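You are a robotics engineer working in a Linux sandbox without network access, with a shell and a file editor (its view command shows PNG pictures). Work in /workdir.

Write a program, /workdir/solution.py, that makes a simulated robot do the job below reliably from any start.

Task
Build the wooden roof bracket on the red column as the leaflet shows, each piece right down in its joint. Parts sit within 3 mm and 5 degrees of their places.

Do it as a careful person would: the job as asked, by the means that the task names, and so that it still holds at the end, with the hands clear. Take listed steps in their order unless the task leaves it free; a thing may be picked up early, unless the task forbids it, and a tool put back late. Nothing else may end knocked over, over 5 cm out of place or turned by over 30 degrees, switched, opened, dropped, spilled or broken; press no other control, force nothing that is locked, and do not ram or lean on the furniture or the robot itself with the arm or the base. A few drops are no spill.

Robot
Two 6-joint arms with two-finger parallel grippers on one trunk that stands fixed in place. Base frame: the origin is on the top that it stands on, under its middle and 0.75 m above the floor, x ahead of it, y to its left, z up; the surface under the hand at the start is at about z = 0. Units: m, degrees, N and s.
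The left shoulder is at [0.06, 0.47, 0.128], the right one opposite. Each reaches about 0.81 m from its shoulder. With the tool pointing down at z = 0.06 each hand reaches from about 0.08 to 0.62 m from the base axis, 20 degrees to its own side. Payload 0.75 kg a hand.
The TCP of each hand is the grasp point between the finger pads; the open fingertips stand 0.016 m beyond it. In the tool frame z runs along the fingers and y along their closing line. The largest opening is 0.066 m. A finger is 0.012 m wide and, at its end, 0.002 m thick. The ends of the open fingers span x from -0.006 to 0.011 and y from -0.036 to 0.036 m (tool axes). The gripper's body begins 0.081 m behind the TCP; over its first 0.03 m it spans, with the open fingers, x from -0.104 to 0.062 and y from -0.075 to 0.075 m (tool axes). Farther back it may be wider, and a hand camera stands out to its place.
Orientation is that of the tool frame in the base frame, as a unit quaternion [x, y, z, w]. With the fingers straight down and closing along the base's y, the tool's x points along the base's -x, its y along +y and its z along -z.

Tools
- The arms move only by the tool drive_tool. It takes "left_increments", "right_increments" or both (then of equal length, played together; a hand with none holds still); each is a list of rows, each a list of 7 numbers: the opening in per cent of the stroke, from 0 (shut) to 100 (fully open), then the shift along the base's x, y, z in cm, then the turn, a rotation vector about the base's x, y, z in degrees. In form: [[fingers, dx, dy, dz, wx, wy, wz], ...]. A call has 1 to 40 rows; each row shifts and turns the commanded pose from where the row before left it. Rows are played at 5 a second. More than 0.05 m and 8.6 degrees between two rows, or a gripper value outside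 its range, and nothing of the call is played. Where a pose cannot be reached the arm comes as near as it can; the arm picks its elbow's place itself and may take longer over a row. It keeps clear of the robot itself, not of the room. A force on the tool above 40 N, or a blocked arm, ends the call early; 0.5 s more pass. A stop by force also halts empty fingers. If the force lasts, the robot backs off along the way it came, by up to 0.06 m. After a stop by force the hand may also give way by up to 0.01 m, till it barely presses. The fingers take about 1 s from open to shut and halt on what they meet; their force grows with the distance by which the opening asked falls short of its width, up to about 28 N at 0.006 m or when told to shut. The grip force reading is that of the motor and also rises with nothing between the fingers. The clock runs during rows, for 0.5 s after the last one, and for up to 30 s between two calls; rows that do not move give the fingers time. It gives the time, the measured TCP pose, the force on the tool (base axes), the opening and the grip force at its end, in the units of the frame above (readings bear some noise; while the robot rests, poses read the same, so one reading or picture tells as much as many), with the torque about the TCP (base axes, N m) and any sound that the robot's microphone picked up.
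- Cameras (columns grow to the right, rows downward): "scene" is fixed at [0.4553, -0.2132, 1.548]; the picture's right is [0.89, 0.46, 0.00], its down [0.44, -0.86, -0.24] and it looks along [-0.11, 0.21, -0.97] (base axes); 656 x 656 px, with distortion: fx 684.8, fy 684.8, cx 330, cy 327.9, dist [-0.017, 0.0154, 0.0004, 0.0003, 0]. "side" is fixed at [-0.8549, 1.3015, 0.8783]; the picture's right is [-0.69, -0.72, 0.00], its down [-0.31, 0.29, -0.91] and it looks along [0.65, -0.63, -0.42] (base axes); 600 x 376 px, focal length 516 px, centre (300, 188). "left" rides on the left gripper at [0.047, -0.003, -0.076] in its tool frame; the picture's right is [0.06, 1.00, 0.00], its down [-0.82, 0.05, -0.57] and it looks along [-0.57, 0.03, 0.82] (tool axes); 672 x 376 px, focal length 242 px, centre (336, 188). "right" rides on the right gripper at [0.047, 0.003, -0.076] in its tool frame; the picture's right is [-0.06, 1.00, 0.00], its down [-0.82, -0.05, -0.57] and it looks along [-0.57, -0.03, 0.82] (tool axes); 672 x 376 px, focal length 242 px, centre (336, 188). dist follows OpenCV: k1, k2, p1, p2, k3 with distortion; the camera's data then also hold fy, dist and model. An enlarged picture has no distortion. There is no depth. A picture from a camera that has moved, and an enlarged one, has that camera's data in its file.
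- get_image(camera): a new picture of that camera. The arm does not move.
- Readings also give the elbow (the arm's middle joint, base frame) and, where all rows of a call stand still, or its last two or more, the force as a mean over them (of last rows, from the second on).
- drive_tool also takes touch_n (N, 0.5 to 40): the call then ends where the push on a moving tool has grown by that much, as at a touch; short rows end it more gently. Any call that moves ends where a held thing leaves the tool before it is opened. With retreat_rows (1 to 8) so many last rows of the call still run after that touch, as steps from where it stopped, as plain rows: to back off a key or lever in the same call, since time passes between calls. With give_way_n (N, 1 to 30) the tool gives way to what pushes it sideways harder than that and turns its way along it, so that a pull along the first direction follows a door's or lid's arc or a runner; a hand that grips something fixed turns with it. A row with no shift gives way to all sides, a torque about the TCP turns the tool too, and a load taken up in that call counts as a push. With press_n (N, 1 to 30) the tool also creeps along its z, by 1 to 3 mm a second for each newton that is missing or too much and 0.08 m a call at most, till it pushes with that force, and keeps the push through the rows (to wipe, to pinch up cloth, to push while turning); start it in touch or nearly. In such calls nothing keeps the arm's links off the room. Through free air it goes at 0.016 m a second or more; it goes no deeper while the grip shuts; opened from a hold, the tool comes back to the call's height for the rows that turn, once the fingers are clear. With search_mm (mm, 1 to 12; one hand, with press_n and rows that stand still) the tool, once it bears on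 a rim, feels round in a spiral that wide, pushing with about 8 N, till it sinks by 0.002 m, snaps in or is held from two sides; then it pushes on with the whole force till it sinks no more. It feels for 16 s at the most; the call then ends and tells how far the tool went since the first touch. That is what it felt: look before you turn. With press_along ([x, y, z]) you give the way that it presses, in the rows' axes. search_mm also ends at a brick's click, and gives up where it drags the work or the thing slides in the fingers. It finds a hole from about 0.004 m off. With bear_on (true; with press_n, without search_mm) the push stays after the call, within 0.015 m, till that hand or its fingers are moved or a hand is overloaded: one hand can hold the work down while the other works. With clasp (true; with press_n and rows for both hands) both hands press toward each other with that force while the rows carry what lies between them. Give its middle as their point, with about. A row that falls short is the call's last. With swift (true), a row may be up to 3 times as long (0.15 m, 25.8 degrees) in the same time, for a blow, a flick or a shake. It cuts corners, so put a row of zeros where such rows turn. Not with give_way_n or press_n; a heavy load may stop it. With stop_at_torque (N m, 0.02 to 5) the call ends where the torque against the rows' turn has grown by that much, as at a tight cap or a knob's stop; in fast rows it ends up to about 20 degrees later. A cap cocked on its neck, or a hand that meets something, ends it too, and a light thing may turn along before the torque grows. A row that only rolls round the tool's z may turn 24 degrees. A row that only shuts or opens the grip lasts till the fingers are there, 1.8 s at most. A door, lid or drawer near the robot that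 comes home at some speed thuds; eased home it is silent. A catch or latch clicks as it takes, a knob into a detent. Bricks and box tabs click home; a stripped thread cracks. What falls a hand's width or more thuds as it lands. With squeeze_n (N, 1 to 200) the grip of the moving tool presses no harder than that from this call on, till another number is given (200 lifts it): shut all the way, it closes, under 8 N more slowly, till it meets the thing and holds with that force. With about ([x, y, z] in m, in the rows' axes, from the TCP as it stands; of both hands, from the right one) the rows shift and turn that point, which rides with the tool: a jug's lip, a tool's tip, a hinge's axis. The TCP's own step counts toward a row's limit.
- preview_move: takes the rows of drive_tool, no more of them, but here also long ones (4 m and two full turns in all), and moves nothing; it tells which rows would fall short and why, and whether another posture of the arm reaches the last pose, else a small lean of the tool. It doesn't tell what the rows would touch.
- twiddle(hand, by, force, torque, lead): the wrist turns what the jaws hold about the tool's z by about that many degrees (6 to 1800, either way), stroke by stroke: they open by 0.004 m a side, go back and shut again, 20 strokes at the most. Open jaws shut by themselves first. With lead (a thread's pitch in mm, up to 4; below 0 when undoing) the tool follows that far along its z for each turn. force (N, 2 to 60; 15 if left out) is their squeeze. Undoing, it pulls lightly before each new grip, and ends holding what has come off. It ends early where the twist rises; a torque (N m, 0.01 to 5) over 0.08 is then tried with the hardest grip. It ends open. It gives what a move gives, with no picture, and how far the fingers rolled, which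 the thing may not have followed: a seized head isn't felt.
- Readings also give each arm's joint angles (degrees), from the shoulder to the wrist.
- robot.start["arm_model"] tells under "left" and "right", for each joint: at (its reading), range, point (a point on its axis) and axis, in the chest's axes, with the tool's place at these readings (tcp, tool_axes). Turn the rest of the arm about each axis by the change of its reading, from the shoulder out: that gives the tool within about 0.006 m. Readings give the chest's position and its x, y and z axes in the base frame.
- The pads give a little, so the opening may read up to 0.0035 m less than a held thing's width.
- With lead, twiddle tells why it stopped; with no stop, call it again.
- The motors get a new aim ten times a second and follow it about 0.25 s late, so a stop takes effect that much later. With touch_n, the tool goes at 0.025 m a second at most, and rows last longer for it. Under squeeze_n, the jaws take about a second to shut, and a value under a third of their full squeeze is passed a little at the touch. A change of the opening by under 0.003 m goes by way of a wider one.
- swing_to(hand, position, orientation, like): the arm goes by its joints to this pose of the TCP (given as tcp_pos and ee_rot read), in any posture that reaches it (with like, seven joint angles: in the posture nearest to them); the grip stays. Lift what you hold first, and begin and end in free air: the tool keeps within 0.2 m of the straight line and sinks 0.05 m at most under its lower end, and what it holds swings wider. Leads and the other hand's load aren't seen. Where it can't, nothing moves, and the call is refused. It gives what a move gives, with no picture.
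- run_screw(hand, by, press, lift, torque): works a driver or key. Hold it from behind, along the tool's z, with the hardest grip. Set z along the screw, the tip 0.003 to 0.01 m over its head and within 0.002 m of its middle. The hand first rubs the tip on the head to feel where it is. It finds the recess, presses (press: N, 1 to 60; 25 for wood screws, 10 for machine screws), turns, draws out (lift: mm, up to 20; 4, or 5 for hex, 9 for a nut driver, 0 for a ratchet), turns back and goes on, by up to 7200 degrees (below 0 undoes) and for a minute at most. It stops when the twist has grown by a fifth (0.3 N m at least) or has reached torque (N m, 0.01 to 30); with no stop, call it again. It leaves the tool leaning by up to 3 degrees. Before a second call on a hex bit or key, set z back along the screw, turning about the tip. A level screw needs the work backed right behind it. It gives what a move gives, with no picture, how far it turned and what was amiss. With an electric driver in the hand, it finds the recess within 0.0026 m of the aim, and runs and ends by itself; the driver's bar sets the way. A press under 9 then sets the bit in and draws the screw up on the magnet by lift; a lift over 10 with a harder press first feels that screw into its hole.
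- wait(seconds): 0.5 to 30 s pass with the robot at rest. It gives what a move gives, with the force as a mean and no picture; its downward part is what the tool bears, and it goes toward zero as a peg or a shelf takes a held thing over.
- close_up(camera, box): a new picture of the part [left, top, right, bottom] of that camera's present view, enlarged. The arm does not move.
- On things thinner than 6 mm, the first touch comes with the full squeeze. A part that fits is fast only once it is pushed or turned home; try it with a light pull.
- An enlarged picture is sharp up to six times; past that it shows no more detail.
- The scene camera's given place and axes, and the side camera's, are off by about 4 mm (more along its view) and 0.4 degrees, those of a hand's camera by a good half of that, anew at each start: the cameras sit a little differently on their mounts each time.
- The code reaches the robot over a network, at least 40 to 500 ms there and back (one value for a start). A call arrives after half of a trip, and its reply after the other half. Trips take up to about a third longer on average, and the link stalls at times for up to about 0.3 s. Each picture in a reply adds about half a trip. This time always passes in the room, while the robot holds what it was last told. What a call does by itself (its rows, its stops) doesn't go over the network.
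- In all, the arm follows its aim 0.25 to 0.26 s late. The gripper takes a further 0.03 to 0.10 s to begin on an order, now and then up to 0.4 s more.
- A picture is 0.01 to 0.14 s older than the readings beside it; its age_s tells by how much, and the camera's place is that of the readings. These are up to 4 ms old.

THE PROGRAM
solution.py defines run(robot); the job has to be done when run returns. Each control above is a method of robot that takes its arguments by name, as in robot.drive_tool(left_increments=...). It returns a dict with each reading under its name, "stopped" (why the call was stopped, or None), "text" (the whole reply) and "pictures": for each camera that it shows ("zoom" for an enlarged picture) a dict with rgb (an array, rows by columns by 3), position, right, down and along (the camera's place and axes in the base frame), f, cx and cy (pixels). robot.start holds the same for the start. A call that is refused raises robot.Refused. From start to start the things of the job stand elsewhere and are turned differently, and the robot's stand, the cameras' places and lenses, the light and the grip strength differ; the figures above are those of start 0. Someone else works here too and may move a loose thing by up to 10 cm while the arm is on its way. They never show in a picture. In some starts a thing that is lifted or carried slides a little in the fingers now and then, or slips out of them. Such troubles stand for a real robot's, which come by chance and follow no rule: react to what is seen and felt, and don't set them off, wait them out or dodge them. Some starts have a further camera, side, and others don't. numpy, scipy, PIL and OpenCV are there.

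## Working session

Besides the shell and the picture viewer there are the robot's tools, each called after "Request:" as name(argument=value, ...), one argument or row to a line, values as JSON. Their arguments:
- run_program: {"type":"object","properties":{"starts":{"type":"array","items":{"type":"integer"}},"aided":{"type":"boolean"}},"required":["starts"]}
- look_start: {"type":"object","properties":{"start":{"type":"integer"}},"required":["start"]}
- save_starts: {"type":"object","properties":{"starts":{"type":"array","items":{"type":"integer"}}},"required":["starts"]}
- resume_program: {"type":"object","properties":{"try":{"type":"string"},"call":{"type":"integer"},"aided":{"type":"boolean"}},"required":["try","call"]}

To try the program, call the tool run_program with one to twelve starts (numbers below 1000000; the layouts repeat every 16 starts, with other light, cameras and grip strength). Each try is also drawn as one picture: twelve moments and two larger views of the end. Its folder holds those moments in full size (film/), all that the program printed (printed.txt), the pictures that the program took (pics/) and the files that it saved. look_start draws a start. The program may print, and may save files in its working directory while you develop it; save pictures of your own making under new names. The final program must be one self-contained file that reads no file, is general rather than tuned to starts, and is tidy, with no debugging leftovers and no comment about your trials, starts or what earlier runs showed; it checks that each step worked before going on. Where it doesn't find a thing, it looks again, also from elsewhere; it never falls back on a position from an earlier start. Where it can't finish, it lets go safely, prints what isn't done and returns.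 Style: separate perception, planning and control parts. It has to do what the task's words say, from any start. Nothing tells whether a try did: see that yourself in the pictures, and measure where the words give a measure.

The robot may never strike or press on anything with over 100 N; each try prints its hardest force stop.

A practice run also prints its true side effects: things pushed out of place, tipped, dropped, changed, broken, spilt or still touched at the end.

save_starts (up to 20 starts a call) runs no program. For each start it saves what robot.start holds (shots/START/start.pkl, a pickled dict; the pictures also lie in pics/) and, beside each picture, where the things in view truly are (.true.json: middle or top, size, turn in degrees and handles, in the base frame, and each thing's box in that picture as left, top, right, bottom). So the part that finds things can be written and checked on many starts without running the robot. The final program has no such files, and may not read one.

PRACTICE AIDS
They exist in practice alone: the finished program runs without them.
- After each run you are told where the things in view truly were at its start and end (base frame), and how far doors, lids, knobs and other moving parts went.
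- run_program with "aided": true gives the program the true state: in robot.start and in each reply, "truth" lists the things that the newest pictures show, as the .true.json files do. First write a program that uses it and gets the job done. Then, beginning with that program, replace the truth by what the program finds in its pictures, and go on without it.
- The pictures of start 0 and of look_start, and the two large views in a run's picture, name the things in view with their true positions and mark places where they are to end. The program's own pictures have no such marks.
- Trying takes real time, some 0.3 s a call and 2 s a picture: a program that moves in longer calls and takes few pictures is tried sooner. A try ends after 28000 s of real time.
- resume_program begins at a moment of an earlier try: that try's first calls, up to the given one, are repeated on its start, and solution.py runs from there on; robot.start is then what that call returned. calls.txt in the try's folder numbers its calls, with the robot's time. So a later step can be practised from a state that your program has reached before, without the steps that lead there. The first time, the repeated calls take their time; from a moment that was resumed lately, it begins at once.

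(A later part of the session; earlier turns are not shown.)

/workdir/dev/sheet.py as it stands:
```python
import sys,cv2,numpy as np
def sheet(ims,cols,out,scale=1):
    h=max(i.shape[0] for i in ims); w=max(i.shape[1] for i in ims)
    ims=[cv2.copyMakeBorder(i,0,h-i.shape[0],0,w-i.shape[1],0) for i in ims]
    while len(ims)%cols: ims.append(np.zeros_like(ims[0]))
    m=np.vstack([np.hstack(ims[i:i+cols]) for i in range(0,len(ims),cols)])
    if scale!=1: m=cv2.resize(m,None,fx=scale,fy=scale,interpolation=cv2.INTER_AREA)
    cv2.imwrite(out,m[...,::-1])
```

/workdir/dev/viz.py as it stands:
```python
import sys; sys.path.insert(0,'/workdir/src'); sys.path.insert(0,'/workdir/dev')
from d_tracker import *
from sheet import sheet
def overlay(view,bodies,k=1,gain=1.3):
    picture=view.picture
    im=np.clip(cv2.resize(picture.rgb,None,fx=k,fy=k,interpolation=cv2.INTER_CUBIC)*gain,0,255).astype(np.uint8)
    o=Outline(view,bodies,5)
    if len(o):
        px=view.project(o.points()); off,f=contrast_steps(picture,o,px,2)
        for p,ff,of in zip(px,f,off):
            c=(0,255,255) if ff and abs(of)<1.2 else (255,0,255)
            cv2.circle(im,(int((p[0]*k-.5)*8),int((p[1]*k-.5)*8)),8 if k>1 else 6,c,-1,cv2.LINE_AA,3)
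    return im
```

```bash
cd /workdir; cat src/i_job.py dev/hooks.py
```

```text
from h_drive import *

# =============================================================================================
# Control: the job
# =============================================================================================


def tolerances(shift_mm, turn_degrees):
    return np.r_[np.array(shift_mm) * MM, np.array(turn_degrees) * DEG]


ROUGHLY = tolerances((2.0, 2.0, 3.0), (3, 4, 3))
FOR_GRASP = tolerances((1.5, 2.0, 1.3), (2.5, 4, 3))
FOR_BLOCK = tolerances((0.5, 0.5, 1.5), (1.2, 1.2, 1.2))
FOR_BAR = tolerances((0.5, 0.5, 1.5), (1.2, 0.6, 0.4))


class Job:
    def __init__(self, robot):
        self.site = Site(robot.start)
        self.eyes = Eyes(robot, self.site)
        self.drives = {hand: Drive(robot, hand) for hand in self.site.hands}

    def build(self):
        self.eyes.suspect()
        for hand in self.site.hands:
            self.calibrate(hand)
        self.take_stock()
        setbacks = 0
        while self.site.empty and setbacks < 6:
            try:
                self.advance()
            except Setback as setback:
                print('Setback:', setback)
                setbacks += 1
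                raise
        for hand in self.site.hands:
            self.rest(hand)

    def advance(self):
        site, seat = self.site, self.site.empty[0]
        if not site.held:
            pick = plan_pick(site)
            if not pick:
                raise Setback(f'no {seat.kind.name} can be reached')
            self.pick(pick)
        hand = next(hand for hand in site.hands if hand.held)
        if hand.held.kind is seat.kind and (delivery := plan_delivery(site, hand, seat)):
            self.fit_in(hand, seat, delivery)
        elif relay := plan_relay(site, hand, hand.held, inverse(hand.held.local), site.seat_for(hand.held.kind)):
            self.put_down(hand, relay)
        else:
            raise Setback(f'there is no place for the {hand.held.kind.name}')

    # Getting about

    def travel(self, hand, goal, make_way=True):
        """Takes a hand to a posture; the other one makes way if it has to."""
        path = plan_path(self.site, hand, goal)
        if path is None and make_way:
            self.rest(self.site.other(hand))
            path = plan_path(self.site, hand, goal)
        if path is None:
            raise Setback(f'the {hand.side} hand finds no way')
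        self.drives[hand].follow(path[1:])
        hand.recall(goal)

    def rest(self, hand, heading=15 * DEG):
        goal = drawn_in(hand, hand.outward * heading)
        if norm(goal - hand.joints) > 5 * DEG:
            self.travel(hand, goal, make_way=False)

    def calibrate(self, hand):
        self.eyes.calibrate(hand, *self.eyes.fingers_view(hand))

    def take_stock(self):
        """Looks for what is missing: first with the scene camera, then with the hands' own."""
        site = self.site
        for hand in site.hands:
            self.rest(hand, 100 * DEG)
        self.eyes.survey()
        for _ in range(10):
            if not site.missing():
                break
            spot, options = plan_search(site, self.eyes.interest)
            for hand, joints in options[:1]:
                self.travel(hand, joints)
                self.eyes.search(hand, spot)

    # Taking and putting down

    def pick(self, plan):
        site, hand, piece = self.site, plan.hand, plan.piece
        drive, hold = self.drives[hand], inverse(piece.world) @ plan.frame @ plan.hold
        radius = np.inf if piece.kind.is_bar else 0.08

        def grasp(back=0.0):
            return nudged(piece.world @ hold, np.array([0, 0, -back, 0, 0, 0]))

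        def check(fit):
            if fit.share(piece) < 0.4:
                raise Setback(f'the {piece.kind.name} is not where it was')

        drive.opening = opening_for(piece.kind)
        self.travel(hand, hand.joints_for(grasp(STANDOFF)))
        check(self.eyes.look([hand], grasp()[:3, 3], radius, fresh=True))
        near = piece.solid.high[2] - apply(hold, PAD)[2] + 13 * MM
        drive.follow([hand.joints_for(grasp(near))], 0.015)
        check(self.eyes.look([hand], grasp()[:3, 3], radius * 0.7))
        drive.settle(hand.tool, grasp(near), ROUGHLY, tries=4)
        drive.follow([hand.joints_for(grasp(MM))], 0.008)
        drive.settle(hand.tool, grasp(), FOR_GRASP, tries=4)
        drive.grip(0.0)
        if abs(hand.opening - piece.kind.width) > 4 * MM:
            raise Setback(f'the fingers have missed the {piece.kind.name}')
        site.loose.remove(piece)
        hand.take(piece)
        drive.follow([lifted(hand, hand.joints, 50 * MM)], 0.015)
        self.eyes.look_in_hand(hand)

    def put_down(self, hand, plan):
        drive, piece = self.drives[hand], hand.held
        self.travel(hand, hand.joints_for(shifted(plan.frame @ plan.hold, 45 * MM * UP)))
        self.eyes.look([hand], plan.frame[:3, 3], np.inf, fresh=True)
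        drive.follow([hand.joints_for(shifted(plan.frame, 10 * MM * UP) @ inverse(piece.local))], 0.015)
        drive.sink(piece, -6 * MM, 4 * MM)
        self.site.loose.append(hand.give_up())
        piece.local = piece.resting()
        drive.grip(opening_for(piece.kind))
        drive.follow([lifted(hand, hand.joints, STANDOFF)], 0.015)

    # Fitting a piece into the bracket

    def fit_in(self, hand, seat, plan):
        site, drive, piece = self.site, self.drives[hand], hand.held
        turn = pose(axes=rot_z(2 * np.pi / seat.kind.symmetry
                               * np.round((yaw_of(plan.frame) - yaw_of(site.target(seat))) * seat.kind.symmetry / (2 * np.pi))))
        piece.local = piece.local @ inverse(turn)
        radius = 70 * MM if seat.kind.is_bar else 45 * MM
        tolerance = FOR_BAR if seat.kind.is_bar else FOR_BLOCK

        def posture(height):
            gate = hand.joints_for(shifted(site.target(seat), seat.gates[0] * UP) @ inverse(piece.local))
            return swung_up(hand, gate, height)

        def look(**options):
            fit = self.eyes.look(hands, site.target(seat)[:3, 3] + 12 * MM * UP, **options)
            if fit.share(*site.built) < 0.3 or fit.share(piece) < 0.3:
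                raise Setback('the bracket is not where it was')
            return fit

        self.travel(hand, posture(35 * MM))
        hands = self.post_watcher(hand, seat) + [hand]
        look(radius=radius + 35 * MM, fresh=True)
        drive.follow([posture(9 * MM)], 0.01)
        look(radius=radius)
        for gate, below in zip(seat.gates, seat.gates[1:] + (-3 * MM,)):
            for _ in range(6):
                goal = self.gate_pose(hand, seat, gate)
                if drive.within(drive.misfit(piece, goal, tolerance, True)[0], 1.4):
                    break
                drive.settle(piece, goal, tolerance, on_arc=True)
                look(radius=radius)
            drive.sink(piece, site.target(seat)[2, 3] + below + 4 * MM)
            look(radius=radius)
        seat.piece = hand.give_up()
        piece.hand_to(seat.carrier.piece)
        drive.grip(opening_for(piece.kind))
        drive.rise(45 * MM)
        self.eyes.inspect(hands, seat, radius + 15 * MM)
        error = step_between(site.target(seat), piece.world)
        if np.abs(error[:3]).max() > 1.5 * MM:
            raise Setback(f'the {piece.kind.name} is not down in its joint')

    def gate_pose(self, hand, seat, gate):
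        """The pose, just above a gate, from which the shoulder alone lowers the held piece through it."""
        entering = shifted(self.site.target(seat), (gate - MM) * UP) @ inverse(hand.held.local)
        return hand.tool_at(swung_up(hand, hand.joints_for(entering), 4.5 * MM)) @ hand.held.local

    def post_watcher(self, holder, seat):
        """Brings the other hand to where it sees the joint from the side, if it can get there."""
        watcher = self.site.other(holder)
        self.drives[watcher].opening = STROKE
        for joints in plan_watch(self.site, holder, seat)[:4]:
            if path := plan_path(self.site, watcher, joints):
                self.drives[watcher].follow(path[1:])
                watcher.recall(joints)
                return [watcher]
        return []


def run(robot):
    Job(robot).build()
"""Dev only: logs and overlays for the job."""
import sys; sys.path.insert(0,'/workdir/src'); sys.path.insert(0,'/workdir/dev')
import time,pickle,os,traceback
import i_job as J, f_eyes, h_drive, d_tracker
from i_job import *
from viz import overlay
from sheet import sheet
np.set_printoptions(precision=1,suppress=True,linewidth=200)
LOG=open('log.txt','w',buffering=1); T0=time.time(); N=[0]; CALLS=[0]; CTX={}
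def log(*a): print(' '.join(' '.join(map(str,('c%d'%CALLS[0],)+a)).replace('[ ','[').split(' ')).replace('  ',' ').replace('  ',' '),file=LOG)
U=np.r_[[MM]*3,[DEG]*3]
class Counting:
    def __init__(s,r): s._r=r; s.start=r.start; s.Refused=r.Refused
    def __getattr__(s,k):
        f=getattr(s._r,k)
        def g(**kw):
            CALLS[0]+=1; r=f(**kw)
            if k=='drive_tool' and (r['stopped'] or 'short' in r['text'] or 'thud' in r['text'] or 'sound' in r['text']): log('TEXT',' | '.join(l for l in r['text'].split('\n') if not l.startswith(('left_','right_','chest','t:')))[:300])
            if 'truth' in r and r['truth']: CTX['truth']=r['truth']
            return r
        return g
def wrap_(cls,name,after=None,before=None):
    f=getattr(cls,name)
    def g(*a,**k):
        if before: before(*a,**k)
        r=f(*a,**k)
        if after: after(r,*a,**k)
        return r
    setattr(cls,name,g)
def save(tag,fit):
    N[0]+=1; bodies=[b for b in fit.expected]
    if bodies and fit.views: sheet([overlay(v,bodies,gain=1.2) for v in fit.views],len(fit.views),'v%03d_%s.jpg'%(N[0],tag))
    return N[0]
def after_look(fit,eyes,hands,spot,radius,fresh=False,unsure=None):
    S=eyes.site; n=save('look',fit); txt=''
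    for h in hands:
        if fresh: txt+=' %s d%s t%s'%(h.side[0],np.round(h.drift/MM).astype(int),np.round(h.twist/DEG).astype(int))
        if h.held: txt+=' held %.2f'%fit.share(h.held)
    b=[p for p in S.built if p in fit.expected]; l=[p for p in S.loose if p in fit.expected]
    if l and not S.held and unsure is None: txt+=' loose %.2f'%fit.share(min(l,key=lambda p:norm(p.middle-spot)))
    if b: txt+=' built %.2f'%fit.share(*b)
    if S.held and S.empty and S.column and norm(S.held[0].middle-S.column.middle)<.3:
        e=step_between(S.target(S.empty[0]),S.held[0].world)/U; txt+=' ERR %s'%e
    if unsure is not None:
        for s in S.seats:
            if s.piece is unsure: txt+=' SEAT %s %.2f'%(step_between(S.target(s),unsure.world)/U,fit.share(unsure))
    if len(S.built)>1 and b: txt+=' L%s'%(step_between(S.seats[1].home,S.seats[1].piece.local)[3:]/DEG)
    log(' v%d'%n,'F' if fresh else ' ',txt)
wrap_(Eyes,'look',after_look)
wrap_(Eyes,'inspect',lambda fit,e,hands,seat,r:after_look(fit,e,hands,seat.piece.middle,r,False,seat.piece))
def after_inhand(fit,eyes,hand):
    h=inverse(hand.held.local); log(' v%d inhand %.2f pad'%(save('inhand',fit),fit.share(hand.held)),apply(h,PAD)/MM,'axis y',h[:3,1]/DEG,'w %.1f'%(hand.opening/MM))
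wrap_(Eyes,'look_in_hand',after_inhand)
def after_take(r,eyes,view,slack):
    S=eyes.site; N[0]+=1; im=overlay(view,S.built+S.loose) if S.built+S.loose else view.picture.rgb
    sheet([im],1,'v%03d_find.jpg'%N[0]); log(' v%d found'%N[0],len(S.loose),'missing',{k.name:v for k,v in S.missing().items()})
    sheet([np.dstack([S.rough*255,np.clip(eyes.interest*100,0,255),0*S.rough]).astype(np.uint8)],1,'v%03d_map.png'%N[0])
wrap_(Eyes,'take_in',after_take)
wrap_(Job,'calibrate',lambda r,j,h:log('calib',h.side,step_between(h.mount,h.camera.local)/U))
wrap_(Job,'pick',None,lambda j,p:log('PICK',p.hand.side,p.piece.kind.name,p.piece.middle*1000,'cost %.1f'%p.cost,'tool z',p.hold[:3,2]/DEG))
wrap_(Job,'put_down',None,lambda j,h,p:log('PUT',h.side,p.frame[:3,3]*1000))
wrap_(Job,'fit_in',None,lambda j,h,s,p:log('FIT',h.side,j.site.seats.index(s),s.kind.name,p.frame[:3,3]*1000,'cost %.1f'%p.cost))
wrap_(Job,'travel',lambda r,j,h,g,**k:log(' travel',h.side,'off',(h.reading[:3,3]-h.kinematics.tool(g)[:3,3])/MM))
def b_settle(d,*a,**k): CTX['c']=CALLS[0]; CTX['trace']=[]
def a_settle(r,d,body,goal,tol,on_arc=False,tries=0):
    if CALLS[0]>CTX['c']: log(' settle',CALLS[0]-CTX['c'],r,d.misfit(body,goal,tol,on_arc)[0])
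wrap_(Drive,'settle',a_settle,b_settle)
wrap_(Drive,'sink',lambda r,d,b,l,*a:log(' sink',CALLS[0]-CTX['c'],r,'%.1f'%((b.world[2,3]-l)/MM)),b_settle)
MOVES=[]
def b_play(d,aims,*a): CTX['pre']=(d.hand.side,d.hand.joints.copy(),d.aim.copy(),d.slack.copy())
wrap_(Drive,'play',lambda r,d,aims,*a:MOVES.append(CTX['pre']+(d.hand.joints.copy(),d.aim.copy(),len(aims))),b_play)
def run(robot):
    job=Job(Counting(robot))
    try: job.build()
    except Exception: log(traceback.format_exc()[-900:]); print(traceback.format_exc()[-150:])
    pickle.dump(MOVES,open('moves.pkl','wb')); log('END cpu',time.process_time(),'built',len(job.site.built)-1); print('built',len(job.site.built)-1,'calls',CALLS[0],'real s',round(time.time()-T0))
```

```bash
cd /workdir; cat src/g_planner.py
```

```text
from f_eyes import *

# =============================================================================================
# Planning
# =============================================================================================

LEANS = np.array([-24, -12, 0, 10, 20, 30, 40]) * DEG
STANDOFF = 55 * MM                 # how far from a piece the hand stops to look
MARGIN = 32 * MM                   # the room kept on the way from place to place
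RELAY_COST = 6.0                   # of putting a piece down and taking it up again


class Obstacles:
    """All that one hand has to keep clear of: now, or when the turn of a later seat has come."""

    def __init__(self, site, hand, without=(), other_hand=False, by=None):
        other = site.other(hand)
        to_come = [Body(site.target(seat), seat.kind.solid) for seat in site.empty[:site.empty.index(by) if by else 0]]
        berths = dict.fromkeys(site.built + site.loose + to_come + [Body(np.eye(4), OUTSKIRTS)], 0.0)
        berths.update(dict.fromkeys(site.fixtures, 6 * MM))
        berths.update(dict.fromkeys(filter(None, [site.leaflet] + (other.bodies + [other.held]) * other_hand), 15 * MM))
        self.hand = hand
        self.items = [(body.solid, inverse(body.world), berth) for body, berth in berths.items() if body not in without]
        corners = [apply(inverse(back), solid.corners) for solid, back, _ in self.items]
        self.lows, self.highs = np.array([c.min(0) for c in corners]), np.array([c.max(0) for c in corners])

    def room_round(self, points, enough):
        """How far the points are from everything, up to enough."""
        low, high = points.min(0) - enough - 15 * MM, points.max(0) + enough + 15 * MM
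        for index in np.nonzero(np.all((self.lows < high) & (self.highs > low), axis=1))[0]:
            solid, back, berth = self.items[index]
            local, reach = apply(back, points), max(enough, 0) + berth
            near = local[np.all((local > solid.low - reach) & (local < solid.high + reach), axis=1)]
            if len(near):
                enough = min(enough, solid.gap(near).min() - berth)
        return enough

    def room(self, joints, enough, opening=None, with_held=True):
        """How far the arm is from everything at these joint angles, up to enough."""
        hand = self.hand
        _, forearm, reading = hand.kinematics.frames(joints)
        tool, half = hand.corrected(reading), (hand.opening if opening is None else opening) / 2
        clouds = [apply(tool, np.vstack([solid.skin + (0, sign * half, 0) for sign, solid in FINGERS.items()])),
                  apply(tool, PALM.skin), apply(forearm, LINK.skin[::2])]
        if with_held and hand.held:
            clouds.append(apply(tool @ hand.held.local, hand.held.solid.skin))
        for cloud in clouds:
            enough = self.room_round(cloud, min(enough, cloud[:, 2].min() + 4 * MM))
        return enough


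# ---------------------------------------------------------------------------------------------
# Postures and paths
# ---------------------------------------------------------------------------------------------

def strain(hand, joints):
    """How awkward a posture is; infinite if it is out of reach."""
    leeway = hand.kinematics.leeway(joints)
    if leeway < 0:
        return np.inf
    reach = norm(hand.kinematics.tool(joints)[:2, 3] - hand.kinematics.shoulder[:2])
    tried = sum(2 * np.exp(-(norm(joints - failed) / 0.3) ** 2) for failed in hand.failures)
    return 0.1 / (leeway + 0.05) + 2 * reach ** 2 + 0.05 * joints[3] ** 2 + 0.03 * joints[5] ** 2 + tried


def swung_up(hand, joints, height):
    """The posture with the tool so much higher, by the shoulder alone."""
    joints = joints.copy()
    level = hand.kinematics.tool(joints)[2, 3] + height
    for _ in range(3):
        place = hand.kinematics.tool(joints)[:3, 3]
        joints[SHOULDER] += (level - place[2]) / min(-0.1, hand.kinematics.jacobian(joints, place)[2, SHOULDER])
    return joints


def lifted(hand, joints, height):
    """The posture with the tool straight above where it is, or as near to that as the arm reaches."""
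    straight = hand.joints_for(shifted(hand.tool_at(joints), height * UP))
    return straight if hand.kinematics.leeway(straight) > 0 else swung_up(hand, joints, height)


def standing_off(tool):
    return nudged(tool, np.array([0, 0, -STANDOFF, 0, 0, 0]))


def drawn_in(hand, heading, height=0.27):
    """A posture with the hand high and near its own shoulder."""
    return hand.kinematics.joints(tool_pose(hand.base.world[:3, 3] + rot_z(heading) @ (0.3, 0, height), heading))


def plan_path(site, hand, goal):
    """Joint angles that lead to the goal with room to spare, or None."""
    obstacles, start = Obstacles(site, hand, other_hand=True), hand.joints
    ends = [(hand.tool_at(joints)[:3, 3], obstacles.room(joints, MARGIN) - 3 * MM) for joints in (start, goal)]
    if ends[1][1] < 0:
        return None
    levers = np.array([0.55, 0.55, 0.45, 0.2, 0.25, 0.13])
    verdicts = {}

    def is_free(joints):
        place = hand.tool_at(joints)[:3, 3]
        need = min(MARGIN, *(room + 0.2 * norm(place - end) for end, room in ends))
        return hand.kinematics.leeway(joints) > -3 * DEG and obstacles.room(joints, need) >= need

    def is_open(first, second):
        key = (first.tobytes(), second.tobytes())
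        if key not in verdicts:
            shares = np.linspace(1, 0, int(norm((second - first) * levers) / 0.015) + 1, endpoint=False)
            verdicts[key] = all(is_free(first + share * (second - first)) for share in np.r_[shares[::4], shares])
        return verdicts[key]

    def length(route):
        return norm(np.diff(route, axis=0) * levers, axis=1).sum()

    def climbs(end):
        low = lifted(hand, end, 0.04)
        return [[]] + [[low]] + [[low, swung_up(hand, low, height)] for height in (0.05, 0.1, 0.16)]

    ups, downs = climbs(start), climbs(goal)
    inward = [[drawn_in(hand, end[WAIST], 0.3) * [1, 1, 1, 1, 1, 0] + end * [0, 0, 0, 0, 0, 1]] for end in (start, goal)]
    random = np.random.default_rng(0)
    detours = [[random.normal((start + goal) / 2, np.array([30, 25, 25, 25, 25, 40]) * DEG)] for _ in range(40)]
    for middles in ([[]], inward + [inward[0] + inward[1]], detours):
        routes = [[start, *up, *middle, *down[::-1], goal] for up in ups for middle in middles for down in downs]
        for route in sorted(routes, key=length):
            if all(itertools.starmap(is_open, zip(route, route[1:]))):
                return route
    return None


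# ---------------------------------------------------------------------------------------------
# Grasps
# ---------------------------------------------------------------------------------------------

def opening_for(kind):
    return min(kind.width + 18 * MM, STROKE)


def holds(kind):
    """The ways to hold a piece: the tool's pose in its frame, and a cost."""
    for (x, z, heading, cost), lean in itertools.product(kind.grips, LEANS):
        axes = tool_pose((0, 0, 0), heading * DEG, lean)[:3, :3]
        yield pose(np.array([x, 0, z]) * MM - axes @ PAD, axes), cost + 1.2 * (lean - 5 * DEG) ** 2


def askew(hold):
    """Ways to come at a block that is hemmed in; the closing fingers turn it into the hold."""
    pad, heading = apply(hold, PAD), np.cross(hold[:3, 1], UP)
    for yaw, roll in itertools.product(np.array([0, -14, 14, -27, 27]) * DEG, np.array([0, -12, 12]) * DEG):
        yield pose(pad, rot_z(yaw) @ to_matrix(roll * heading)) @ pose(-pad) @ hold, 4 * abs(yaw) + 12 * abs(roll)


@dataclass
class Reach:
    """A hand with a piece at some place: the cost, the piece's pose, and the tool's pose in the piece's frame."""
    cost: float
    hand: Hand = None
    frame: np.ndarray = None
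    hold: np.ndarray = None
    piece: Piece = None

    def __bool__(self):
        return bool(np.isfinite(self.cost))

    def __lt__(self, other):
        return self.cost < other.cost


def best_reach(obstacles, kind, frame, hold, on_table):
    """The best of the ways in which a hand can have this hold on a piece in this pose."""
    hand, best = obstacles.hand, Reach(np.inf)
    for turned in kind.alike(frame):
        joints = hand.joints_for(turned @ hold)
        cost = strain(hand, joints)
        if cost < best.cost:
            before = hand.joints_for(standing_off(turned @ hold)) if on_table else swung_up(hand, joints, 50 * MM)
            cost = max(cost, strain(hand, before))
        if cost < best.cost:
            room = obstacles.room(joints, 12 * MM, opening_for(kind), with_held=False)
            for later in np.linspace(joints, before, 3)[1:] if room > 1.5 * MM else ():
                room = min(room, obstacles.room(later, 16 * MM, opening_for(kind), with_held=False) - 4 * MM)
            if room > 1.5 * MM:
                best = min(best, Reach(cost + 3 * MM / room, hand, turned, hold))
    return best


def plan_delivery(site, hand, seat):
    """How the hand can bring what it holds to the seat."""
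    return best_reach(Obstacles(site, hand), seat.kind, site.target(seat), inverse(hand.held.local), False)


def deliveries(site, seat):
    """For each hand and each hold: how it can bring a piece to the seat."""
    options, target = [], site.target(seat)
    for hand in site.hands:
        obstacles = Obstacles(site, hand, by=seat)
        for hold, cost in holds(seat.kind):
            reach = best_reach(obstacles, seat.kind, target, hold, False)
            options.append(Reach(reach.cost + cost, hand, reach.frame, hold))
    return options


def best_pick(site, seat, pieces):
    """Which of these pieces to take for the seat, by which hand and how; it may have to be put down on the way."""
    onward = deliveries(site, seat)
    for hemmed_in in (False, True)[:1 if seat.kind.is_bar else 2]:
        options = []
        for piece, hand in itertools.product(pieces, site.hands):
            obstacles = Obstacles(site, hand, [piece])
            can_wait = 8 * min(0.25, norm(piece.middle - site.column.middle))
            for delivery, (hold, cost) in zip((each for each in onward if each.hand is hand), holds(seat.kind)):
                direct = bool(delivery) and seat is site.empty[0]
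                later = can_wait + (delivery.cost if direct else RELAY_COST + cost + min(onward).cost)
                for approach, extra in askew(hold) if hemmed_in else [(hold, 0.0)]:
                    reach = best_reach(obstacles, piece.kind, piece.world, approach, True)
                    options.append((Reach(reach.cost / 2 + extra + later, hand, reach.frame, approach, piece), hold, direct))
        for pick, hold, direct in sorted(options, key=lambda option: option[0])[:12]:
            if pick and (direct or plan_relay(site, pick.hand, pick.piece, hold, seat)):
                return pick
    return Reach(np.inf)


def is_at_risk(site, piece):
    """Whether the bracket will be in the way of taking this piece once the next seat is filled."""
    if len(site.empty) < 2 or norm(piece.middle - site.column.middle) > 0.3:
        return False
    return not any(best_reach(obstacles, piece.kind, piece.world, hold, True).cost + cost < 3.5
                   for obstacles in (Obstacles(site, hand, [piece], by=site.empty[1]) for hand in site.hands)
                   for hold, cost in holds(piece.kind))


def plan_pick(site):
    """The piece to take next: one that is about to be shut in, or else one for the next seat."""
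    seat = site.empty[0]
    for piece in site.loose:
        if is_at_risk(site, piece) and (pick := best_pick(site, site.seat_for(piece.kind), [piece])):
            return pick
    return best_pick(site, seat, [piece for piece in site.loose if piece.kind is seat.kind])


def plan_relay(site, hand, piece, hold, seat):
    """Where to put a piece down so that it can be taken from there to the seat."""
    onward, kind = sorted(filter(None, deliveries(site, seat)))[:10], piece.kind
    obstacles = {each: Obstacles(site, each, [piece], by=seat) for each in site.hands}
    footprint = np.array(box(*(np.arange(-extent - 8 * MM, extent + 10 * MM, 4 * MM) for extent in kind.solid.high[:2]), [0]))
    spots = []
    for place in np.array(box(np.arange(0.12, 0.55, 0.03), np.arange(-0.42, 0.5, 0.03), [2 * MM])):
        far = sum((norm(place - each.base.world[:3, 3]) - 0.36) ** 2 for each in {hand} | {r.hand for r in onward[:1]})
        for yaw in np.arange(0, 2 * np.pi / kind.symmetry, 22.5 * DEG):
            frame = pose(place, rot_z(yaw))
            cells = np.clip(to_cells(apply(frame, footprint)).astype(int), 0, np.array(site.rough.shape) - 1)
            spots.append((20 * far + 12 * site.rough[tuple(cells.T)].mean() ** 0.5, len(spots), frame))
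    options = []
    for cost, _, frame in sorted(spots):
        if len(options) == 8 or not onward:
            break
        if obstacles[hand].room_round(apply(frame, kind.solid.skin[::3]), 25 * MM) < 25 * MM:
            continue
        put = best_reach(obstacles[hand], kind, frame, hold, True)
        if put:
            again = min(best_reach(obstacles[each.hand], kind, frame, each.hold, True).cost / 2 + each.cost
                        for each in onward)
            if np.isfinite(again):
                options.append(Reach(cost + put.cost / 2 + again, hand, put.frame, hold))
    return min(options, default=Reach(np.inf))


# ---------------------------------------------------------------------------------------------
# Viewpoints
# ---------------------------------------------------------------------------------------------

def viewpoints(hand, spot, elevations, distances):
    """Postures in which the camera sees the spot clear of its own fingers, each with its heading."""
    for heading, elevation, distance in itertools.product(np.arange(0, 360, 15) * DEG, elevations, distances):
        axes = tool_pose((0, 0, 0), heading, 76 * DEG - elevation)[:3, :3]
        camera = spot + distance * rot_z(heading) @ (-np.cos(elevation), 0, np.sin(elevation))
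        joints = hand.joints_for(pose(camera - axes @ hand.camera.local[:3, 3], axes))
        if hand.kinematics.leeway(joints) > 3 * DEG:
            yield joints, heading, camera


def plan_watch(site, holder, seat):
    """Postures, the best first, from which the other hand sees both the held piece and its seat."""
    watcher, spot = site.other(holder), site.target(seat)[:3, 3]
    obstacles, bodies = Obstacles(site, watcher, other_hand=True), site.built + holder.bodies[:3] + [holder.held]
    edges = [np.vstack([apply(piece.world, piece.solid.points[::9]) for piece in group])
             for group in ([holder.held], {guide.piece for guide in seat.guides})]
    edges = [points[np.argsort(norm(points - spot, axis=1))[:150:3]] for points in edges]
    options = []
    for joints, heading, camera in viewpoints(watcher, spot + 8 * MM * UP, np.array([15, 27, 40]) * DEG, (0.2, 0.27, 0.35)):
        across = abs(np.cos(heading) * holder.tool.world[0, 1] + np.sin(heading) * holder.tool.world[1, 1])
        cost = (0.3 * strain(watcher, joints) + 5 * norm(camera - spot) + (1 - across)
                + 0.3 * min(1.0, norm(joints - watcher.joints)))
        options.append((cost, len(options), joints, camera))
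    ranked = []
    for cost, number, joints, camera in sorted(options):
        if len(ranked) < 30 and obstacles.room(joints, MARGIN + 8 * MM) >= MARGIN + 8 * MM:
            seen = [np.mean(first_hits(camera, points - camera, bodies)[0] > 0.995) for points in edges]
            ranked.append((cost + sum(0.5 / (share + 0.03) for share in seen), number, joints))
    return [joints for _, _, joints in sorted(ranked)]


def plan_search(site, interest):
    """The spot most worth a look, and the hands and postures that can give it, the best first."""
    within_reach = sum(norm(AREA - hand.base.world[:2, 3], axis=2) < 0.72 for hand in site.hands) > 0
    worth = cv2.GaussianBlur((interest * within_reach).astype(np.float32), (0, 0), 0.04 / CELL)
    spot = np.r_[AREA[np.unravel_index(worth.argmax(), worth.shape)], 0.0]
    options = []
    for hand in site.hands:
        obstacles = Obstacles(site, hand)
        for joints, _, camera in viewpoints(hand, spot, np.array([55, 75]) * DEG, (0.3,)):
            if obstacles.room(joints, MARGIN) >= MARGIN:
                options.append((strain(hand, joints) + norm((camera - spot)[:2]) * 10, len(options), hand, joints))
    return spot, [option[2:] for option in sorted(options)]
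```

```bash
cd /workdir; cat src/f_eyes.py src/e_finder.py
```

```text
from e_finder import *

# ---------------------------------------------------------------------------------------------
# Looking: takes pictures and keeps the model in step with them
# ---------------------------------------------------------------------------------------------


class Eyes:
    def __init__(self, robot, site):
        self.robot, self.site = robot, site
        self.lenses = {name: Picture(robot.start['pictures'][name]) for name in SIDES + ('scene',)}
        self.greys = {name: table_grey(View(lens, Body(lens.camera), [])) for name, lens in self.lenses.items()}
        self.interest = np.zeros(AREA.shape[:2], np.float32)  # how likely each cell is to hold a missing piece

    def close_up(self, camera, low, high):
        corners = np.round(np.r_[low, high]).astype(int).tolist()
        return self.robot.close_up(camera=camera, box=corners)['pictures']['zoom']

    def shoot(self, hand, spot=None, radius=np.inf):
        """A view from a hand's camera, enlarged to a ball round the spot."""
        lens = self.lenses[hand.side]
        centre, depth = (lens.centre, 1.0) if spot is None else lens.project(spot, hand.camera.world)
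        size = lens.size * np.clip(2 * radius * lens.f / depth / lens.size[1], 0.2, 1.0)
        low = np.clip(centre - size / 2, 0, lens.size - size)
        picture = Picture(self.close_up(hand.side, low, low + size), self.greys[hand.side])
        hand.stand_at(picture.camera @ inverse(hand.mount))
        return View(picture, hand.camera, [body for body in self.site.screens() if body is not hand.palm])

    def fingers_view(self, hand):
        """A view of the hand's own fingertips, and these as bodies that stay as they are now."""
        tips = [Body(body.local, solid_from_mm(finger(sign)[:1]), hand.tool) for sign, body in hand.fingers.items()]
        roots = [Body(body.local, solid_from_mm(finger(sign)[1:], spacing=None), hand.tool)
                 for sign, body in hand.fingers.items()]
        view = self.shoot(hand, hand.tool.world[:3, 3], 25 * MM + hand.opening / 3)
        return View(view.picture, view.camera, roots), tips

    @staticmethod
    def calibrate(hand, view, tips):
        """Finds where the camera really sits on the hand."""
        fit = Fit().free(hand.camera, 3 * MM, 0.2 * DEG, home=hand.mount)
        fit.run([view], tips, ((20, False), (14, False), (8, False), (4, False), (2, False)))
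        return fit.share(*tips) > 0.5

    # Finding what is missing

    def lose(self, piece):
        """Forgets where a piece is; it is first sought near its last place."""
        if piece in self.site.loose:
            self.site.loose.remove(piece)
        self.suspect(piece.world[:2, 3], 0.15)

    def suspect(self, centre=(0.3, 0.1), spread=np.inf):
        inside = np.all((AREA > AREA_LOW + 0.05) & (AREA < AREA_HIGH - 0.05), axis=2)
        self.interest = inside / (1 + (norm(AREA - centre, axis=2) / spread) ** 4)

    def survey(self):
        """Looks over the table with the scene camera, close-up by close-up."""
        site, lens = self.site, self.lenses['scene']
        cells = AREA[self.interest > 0.05][::7]
        pixels = np.vstack([lens.project(np.c_[cells, np.full(len(cells), z)], lens.camera)[0] for z in (0.0, 0.2)])
        size = lens.size * 0.35
        corners = np.array(list(itertools.product(*np.linspace((0, 0), lens.size - size, 3).T)))
        tiles = [self.close_up('scene', low, low + size) for low in corners
                 if np.all((pixels > low) & (pixels < low + size), axis=1).any()]
        if tiles:
            picture = Picture(stitched(tiles), self.greys['scene'])
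            view = View(picture, Body(picture.camera), site.screens() + site.held)
            site.leaflet = site.leaflet or find_leaflet(view)
            for piece in list(site.loose):
                seen, agree = view.cover(piece, site.built + [site.leaflet])
                if seen > 0.6 and agree < 0.4:
                    site.loose.remove(piece)
            self.take_in(view, 1.0)

    def search(self, hand, spot):
        """Looks for missing pieces with a hand's camera."""
        site = self.site
        view = self.look([hand], spot, np.inf, fresh=True).views[0]
        self.take_in(view, 4.0)
        self.interest *= 1 - 0.8 * np.exp(-(norm(AREA - spot[:2], axis=2) / 0.08) ** 2)
        site.rough[self.interest > 1] = 1

    def take_in(self, view, slack):
        site = self.site
        known = site.loose + [site.leaflet]
        if not site.column:
            self.find_bracket(view, known, slack)
        known += site.built
        overhead, wanted = Overhead(view, known), site.missing() - Counter([COLUMN])
        found = overhead.find(wanted, known, site.mishaps > 0, slack)
        site.loose += found
        pieces = grown(overhead.covered(site.loose), 4)
        self.interest[overhead.lit | pieces | overhead.covered([site.leaflet] + site.built[:1])] = 0
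        self.interest[overhead.coloured & ~pieces] = 6
        site.rough[overhead.open] = (overhead.steps() | overhead.coloured | ~overhead.lit)[overhead.open]
        site.rough[pieces] = 0

    def find_bracket(self, view, known, slack):
        """Finds the column, together with what is built on it."""
        site = self.site
        above = [seat.piece for seat in site.seats[1:] if seat.piece]
        kind = COLUMN
        if above:
            back = inverse(above[0].carrier.world)
            lumps = [(apply(back @ piece.world, lump), colour) for piece in [above[0].carrier] + above
                     for lump, colour in zip(piece.solid.lumps, piece.solid.colours)]
            kind = Kind('bracket', Solid(lumps), ([WOOD] + [p.kind.colour for p in above if p.kind.is_bar])[-1], 1)
        level = kind.solid.high[2] - MID_LEVEL
        for piece in Overhead(view, known, level).find(Counter([kind]), known, slack=slack):
            yaw = yaw_of(piece.world) if above else 90 * DEG + wrap(yaw_of(piece.world), 90 * DEG)
            site.seats[0].piece = above[0].carrier if above else piece
            site.column.local = pose(piece.world[:3, 3] * [1, 1, 0], rot_z(yaw))

    # Following what is known

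    def look(self, hands, spot, radius, fresh=False):
        """Fits the hands and the pieces round a spot to what these hands' cameras see.

        A look is fresh if the hands have come far since the last one.
        """
        site = self.site
        views = [self.shoot(hand, spot, radius) for hand in hands]
        held = [hand.held for hand in hands if hand.held]
        pieces = [piece for piece in site.built + site.loose
                  if norm(piece.middle - spot) < piece.solid.radius + 0.16]
        if fresh:
            for count, hand in enumerate(hands, 1):
                bodies = pieces + [hand.held] * (hand.held is not None)
                if hand.held:
                    register(hand.held, views[count - 1:count], [hand.held], 6 * MM)
                if bodies:
                    register(hand.tool, views[:count], bodies, 30 * MM)
                    self.fit(hands[:count], views[:count], bodies, COARSE[:4], 1.0)
        return self.fit(hands, views, pieces + held, MEDIUM, 1.0 if fresh else 0.3)

    def inspect(self, hands, seat, radius):
        """Finds a piece that has just been let go: it may have sunk into its seat, or hang above it."""
        site, piece = self.site, seat.piece
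        views = [self.shoot(hand, piece.middle, radius) for hand in hands]
        bodies = site.built + [hand.tool for hand in hands]
        before, outcomes = [body.local for body in bodies], []
        for guess in (inverse(piece.carrier.world) @ site.target(seat), piece.local):
            for body, local in zip(bodies, before):
                body.local = local
            piece.local = guess
            fit = self.fit(hands, views, site.built, MEDIUM, 0.3, piece)
            outcomes.append((fit.share(piece) + fit.share(*site.built), fit, [body.local for body in bodies]))
        _, fit, best = max(outcomes, key=lambda outcome: outcome[0])
        for body, local in zip(bodies, best):
            body.local = local
        for hand in hands:
            hand.note_sighting()
        return fit

    def look_in_hand(self, hand):
        """Finds how the held piece lies in the fingers."""
        view = self.shoot(hand, hand.tool.world[:3, 3], 70 * MM if hand.held.kind.is_bar else 42 * MM)
        fit = Fit().free(hand.held, np.array([3, 1, 3]) * MM, np.array([2, 6, 2]) * DEG, hand.tool.world[:3, :3])
        register(hand.held, [view], [hand.held], 6 * MM)
        return fit.run([view], [hand.held], COARSE)

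    def fit(self, hands, views, bodies, stages, doubt, unsure=None):
        fit = Fit()
        for hand in hands:
            fit.free(hand.tool, 8 * MM * doubt, 2.5 * DEG * doubt)
            if hand.held:
                fit.free(hand.held, np.array([2, 0.4, 2]) * MM, np.array([0.7, 3, 0.7]) * DEG, hand.tool.world[:3, :3])
        for seat in self.site.seats[1:]:
            if seat.piece in bodies and seat.piece is not unsure:
                rock = 1.0 * DEG if seat.kind is LARGE else 0.15 * DEG
                fit.free(seat.piece, (*seat.play[:2], 0.1 * MM), (rock, rock, seat.play[2]), seat.piece.world[:3, :3],
                         seat.home)
        for piece in bodies:
            if piece is unsure:
                fit.free(piece, 4 * MM, 6 * DEG)
            elif piece in self.site.loose:
                fit.free(piece, 2 * MM, np.array([0.4, 0.4, 3]) * DEG, home=piece.resting())
        fit.run(views, bodies, stages)
        for hand in hands:
            hand.note_sighting()
        return fit
from d_tracker import *

# ---------------------------------------------------------------------------------------------
# Finding things without knowing where they are
# ---------------------------------------------------------------------------------------------

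MID_LEVEL = 14 * MM


def stitched(tiles):
    """One picture's data from close-ups of the same camera."""
    f = min(tile['f'] for tile in tiles)
    corners = [(np.array([[0, 0], tile['rgb'].shape[1::-1]]) - [tile['cx'], tile['cy']]) * f / tile['f']
               for tile in tiles]
    low, high = np.floor(np.min(corners, axis=(0, 1))), np.ceil(np.max(corners, axis=(0, 1)))
    rgb = np.zeros((*(high - low).astype(int)[::-1], 3), np.uint8)
    for tile, corner in zip(tiles, corners):
        scale = f / tile['f']
        warp = np.c_[np.eye(2) * scale, corner[0] - low + (scale - 1) / 2]
        cv2.warpAffine(np.asarray(tile['rgb']), warp, rgb.shape[1::-1], rgb, cv2.INTER_LINEAR, cv2.BORDER_TRANSPARENT)
    return dict(tiles[0], rgb=rgb, f=f, cx=-low[0], cy=-low[1])


def table_grey(view):
    """The tint that the table has in this camera."""
    points = np.dstack([AREA, np.zeros(AREA.shape[:2])])[30:270:2, 40:-40:2]
    pixels = view.project(points)
    inside = view.picture.contains(pixels)
    light, tint = sample(view.picture.smooth, pixels).mean(2)[inside], sample(view.picture.tints, pixels)[inside]
    return np.median(tint[light > 0.55 * np.percentile(light, 85)], axis=0)


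def fill_hull(image, points, value):
    """Fills the convex hull of points, given as (column, row)."""
    fixed = np.round(np.clip(points, -2e4, 2e4) * 16).astype(np.int32)
    cv2.fillConvexPoly(image, cv2.convexHull(fixed), value, cv2.LINE_8, 4)


def grown(mask, cells):
    return cv2.dilate(mask.astype(np.uint8), np.ones((2 * cells + 1,) * 2, np.uint8)) > 0


class Overhead:
    """A view redrawn as a map, cell by cell as in AREA, of what lies at about the given level."""

    def __init__(self, view, known, level=MID_LEVEL):
        self.view, self.level = view, level
        points = np.dstack([AREA, np.full(AREA.shape[:2], level)])
        pixels = view.project(points)
        steep = norm(points - view.origin, axis=2) < 2 * (view.origin[2] - level)
        self.light = sample(view.picture.smooth, pixels).mean(2)
        self.open = view.picture.contains(pixels, 2) & steep & ~self.covered(known + view.screens)
        self.paints = {colour: sample(paint, pixels) * self.open for colour, paint in view.picture.paints.items()}
        table = np.percentile(self.light[self.open], 60) if self.open.any() else 0.0
        self.lit = self.open & (self.light > 0.3 * table)

    @property
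    def coloured(self):
        return sum(self.paints.values()) > 0.5

    def shadow(self, points):
        """Where the points seem to lie on the map."""
        origin = self.view.origin
        return origin + (points - origin) * (origin[2] - self.level) / np.maximum(origin[2] - points[:, 2:], 0.01)

    def covered(self, bodies):
        mask = np.zeros(AREA.shape[:2], np.uint8)
        for body in bodies:
            for lump in body.solid.lumps:
                fill_hull(mask, to_cells(self.shadow(apply(body.world, lump)))[:, ::-1], 1)
        return grown(mask, 1)

    def stamp(self, kind, frame, centre, half):
        """The silhouette of a piece, in a square of cells round a centre."""
        image = np.zeros((2 * half + 1, 2 * half + 1), np.float32)
        for lump in itertools.compress(kind.solid.lumps, kind.solid.colours == kind.colour):
            fill_hull(image, (self.shadow(apply(frame, lump))[:, 1::-1] - centre[1::-1]) / CELL + half, 1.0)
        return image

    def guesses(self, blob, kind, toppled):
        """For each way that the piece may lie: how well its best place explains the blob, and the piece there."""
        evidence = np.where(blob, self.paints[kind.colour], -1.0 * (self.lit & ~self.coloured)).astype(np.float32)
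        cells = np.argwhere(blob)
        low, high = cells.min(0), cells.max(0) + 1
        centre = np.r_[AREA_LOW + cells.mean(0) * CELL, 0.0]
        half = int(1.6 * kind.solid.radius / CELL)
        room = half if kind.solid.high[2] > 50 * MM else 0
        patch = np.pad(evidence, half + room)[low[0]:high[0] + 2 * (half + room), low[1]:high[1] + 2 * (half + room)]
        for number, rest in enumerate(kind.rests(toppled)):
            period = 2 * np.pi / (1 if number else kind.symmetry)
            for yaw in np.linspace(0, period, int(period * kind.solid.radius / (6 * MM)) + 1, endpoint=False):
                frame = pose(centre + 2 * MM * UP, rot_z(yaw)) @ rest
                stamp = self.stamp(kind, frame, centre, half)
                scores = cv2.matchTemplate(patch, stamp, cv2.TM_CCORR)
                best = np.array(np.unravel_index(scores.argmax(), scores.shape))
                shift = np.r_[AREA_LOW + (low + best - room) * CELL, 0.0] - centre
                yield scores.max() - 0.1 * stamp.sum(), Piece(kind, shifted(frame, shift))

    def ends_show(self, bar):
        """Whether the map shows that a bar does not go on beyond either end."""
        for end in (-1, 1):
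            beyond = box(end * (bar.solid.high[0] + np.arange(6, 15, 2) * MM), (-3 * MM, 3 * MM), [bar.solid.middle[2]])
            cells = np.round(to_cells(self.shadow(apply(bar.world, beyond)))).astype(int)
            cells = tuple(np.clip(cells, 0, np.array(self.lit.shape) - 1).T)
            if np.mean(self.lit[cells] & (self.paints[bar.kind.colour][cells] < 0.5)) < 0.5:
                return False
        return True

    def identify(self, blob, kinds, known, toppled, slack):
        """The piece that a blob shows, if its edges and its colour bear it out."""
        guesses = [guess for kind in kinds for guess in self.guesses(blob, kind, toppled)]
        top = max(score for score, _ in guesses)
        view = View(self.view.picture, self.view.camera, self.view.screens + known)
        best, best_share = None, 0.45
        for score, piece in guesses:
            if top > 0 and score > (0.7 if piece.kind.solid.radius < 50 * MM else 0.92) * top:
                fit = Fit().free(piece, (0.01, 0.01, slack * MM), (slack * DEG / 2, slack * DEG / 2, 10 * DEG))
                share = fit.run([view], [piece], FINE).share(piece)
                if share > best_share:
                    best, best_share = piece, share
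        if best and np.prod(view.cover(best, [])) > 0.6 and (not best.kind.is_bar or self.ends_show(best)):
            return best
        return None

    def find(self, wanted, known, toppled=False, slack=1.0):
        """The pieces that lie in full sight, at most so many of each kind as are wanted.

        They are wiped off the map. Slack grows with the doubt about the camera's pose.
        """
        found = []
        for colour, paint in self.paints.items():
            untried = paint > 0.5
            while kinds := [kind for kind in wanted - Counter(piece.kind for piece in found) if kind.colour == colour]:
                joined = cv2.morphologyEx(untried.astype(np.uint8), cv2.MORPH_CLOSE, np.ones((3, 3), np.uint8))
                labels = cv2.connectedComponents(joined)[1]
                sizes = np.bincount(labels[untried], minlength=1)
                if sizes.max() * CELL ** 2 < (20 * MM) ** 2:
                    break
                blob = untried & (labels == sizes.argmax())
                piece = self.identify(blob, kinds, known + found, toppled, slack)
                if piece:
                    found.append(piece)
                    blob = self.covered([piece])
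                    for each in self.paints.values():
                        each[blob] = 0
                untried &= ~blob
        return found

    def steps(self):
        """Where the brightness changes abruptly, as it does at a tray's rim."""
        light = np.log(self.light + 5)
        return cv2.morphologyEx(light, cv2.MORPH_GRADIENT, np.ones((3, 3), np.uint8)) > 0.17


def find_leaflet(view):
    """The leaflet: the outline of a leaning sheet that is lighter inside, with print on it."""
    light = np.log(view.picture.smooth.mean(2) + 5)
    pixel = norm(view.origin - [0.5, 0, 0.1]) / view.picture.f
    paper = cv2.GaussianBlur(light, (0, 0), 2 * MM / pixel)
    ink = cv2.GaussianBlur(np.minimum(np.abs(light - paper), 0.2), (0, 0), 12 * MM / pixel)
    shares = np.linspace(0.03, 0.97, 10)[:, None]
    rim = np.vstack([SHEET[i - 1] + shares * (SHEET[i] - SHEET[i - 1]) for i in range(4)])
    inward = np.repeat([unit(SHEET[(i + 1) % 4] - SHEET[i]) for i in range(4)], len(shares), axis=0)
    face = SHEET.mean(0) + 0.6 * (rim - SHEET.mean(0))

    def scores(places, yaw, width):
        def at(image, points):
            return sample(image, view.project(places[:, None] + points @ rot_z(yaw).T))
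        step = np.clip(at(paper, rim + width * inward) - at(paper, rim - width * inward), -0.1, 0.2)
        return step.mean(1) + 2 * at(ink, face).mean(1)

    best = np.array([0.55, 0.1, 0.0])
    for reach, step in (((0.2, 0.4, 30 * DEG), 8 * MM), ((0.012, 0.012, 3 * DEG), 2 * MM)):
        xs, ys = (np.arange(-extent, extent, step) for extent in reach[:2])
        places = np.array(box(best[0] + xs, best[1] + ys, [0.0]))
        yaws = best[2] + np.arange(-reach[2], reach[2], step / 0.25)
        table = np.array([scores(places, yaw, step + 2 * MM) for yaw in yaws])
        turn, place = np.unravel_index(table.argmax(), table.shape)
        best = np.r_[places[place, :2], yaws[turn]]
    return Body(pose((*best[:2], 0), rot_z(best[2])), LEAFLET)
```

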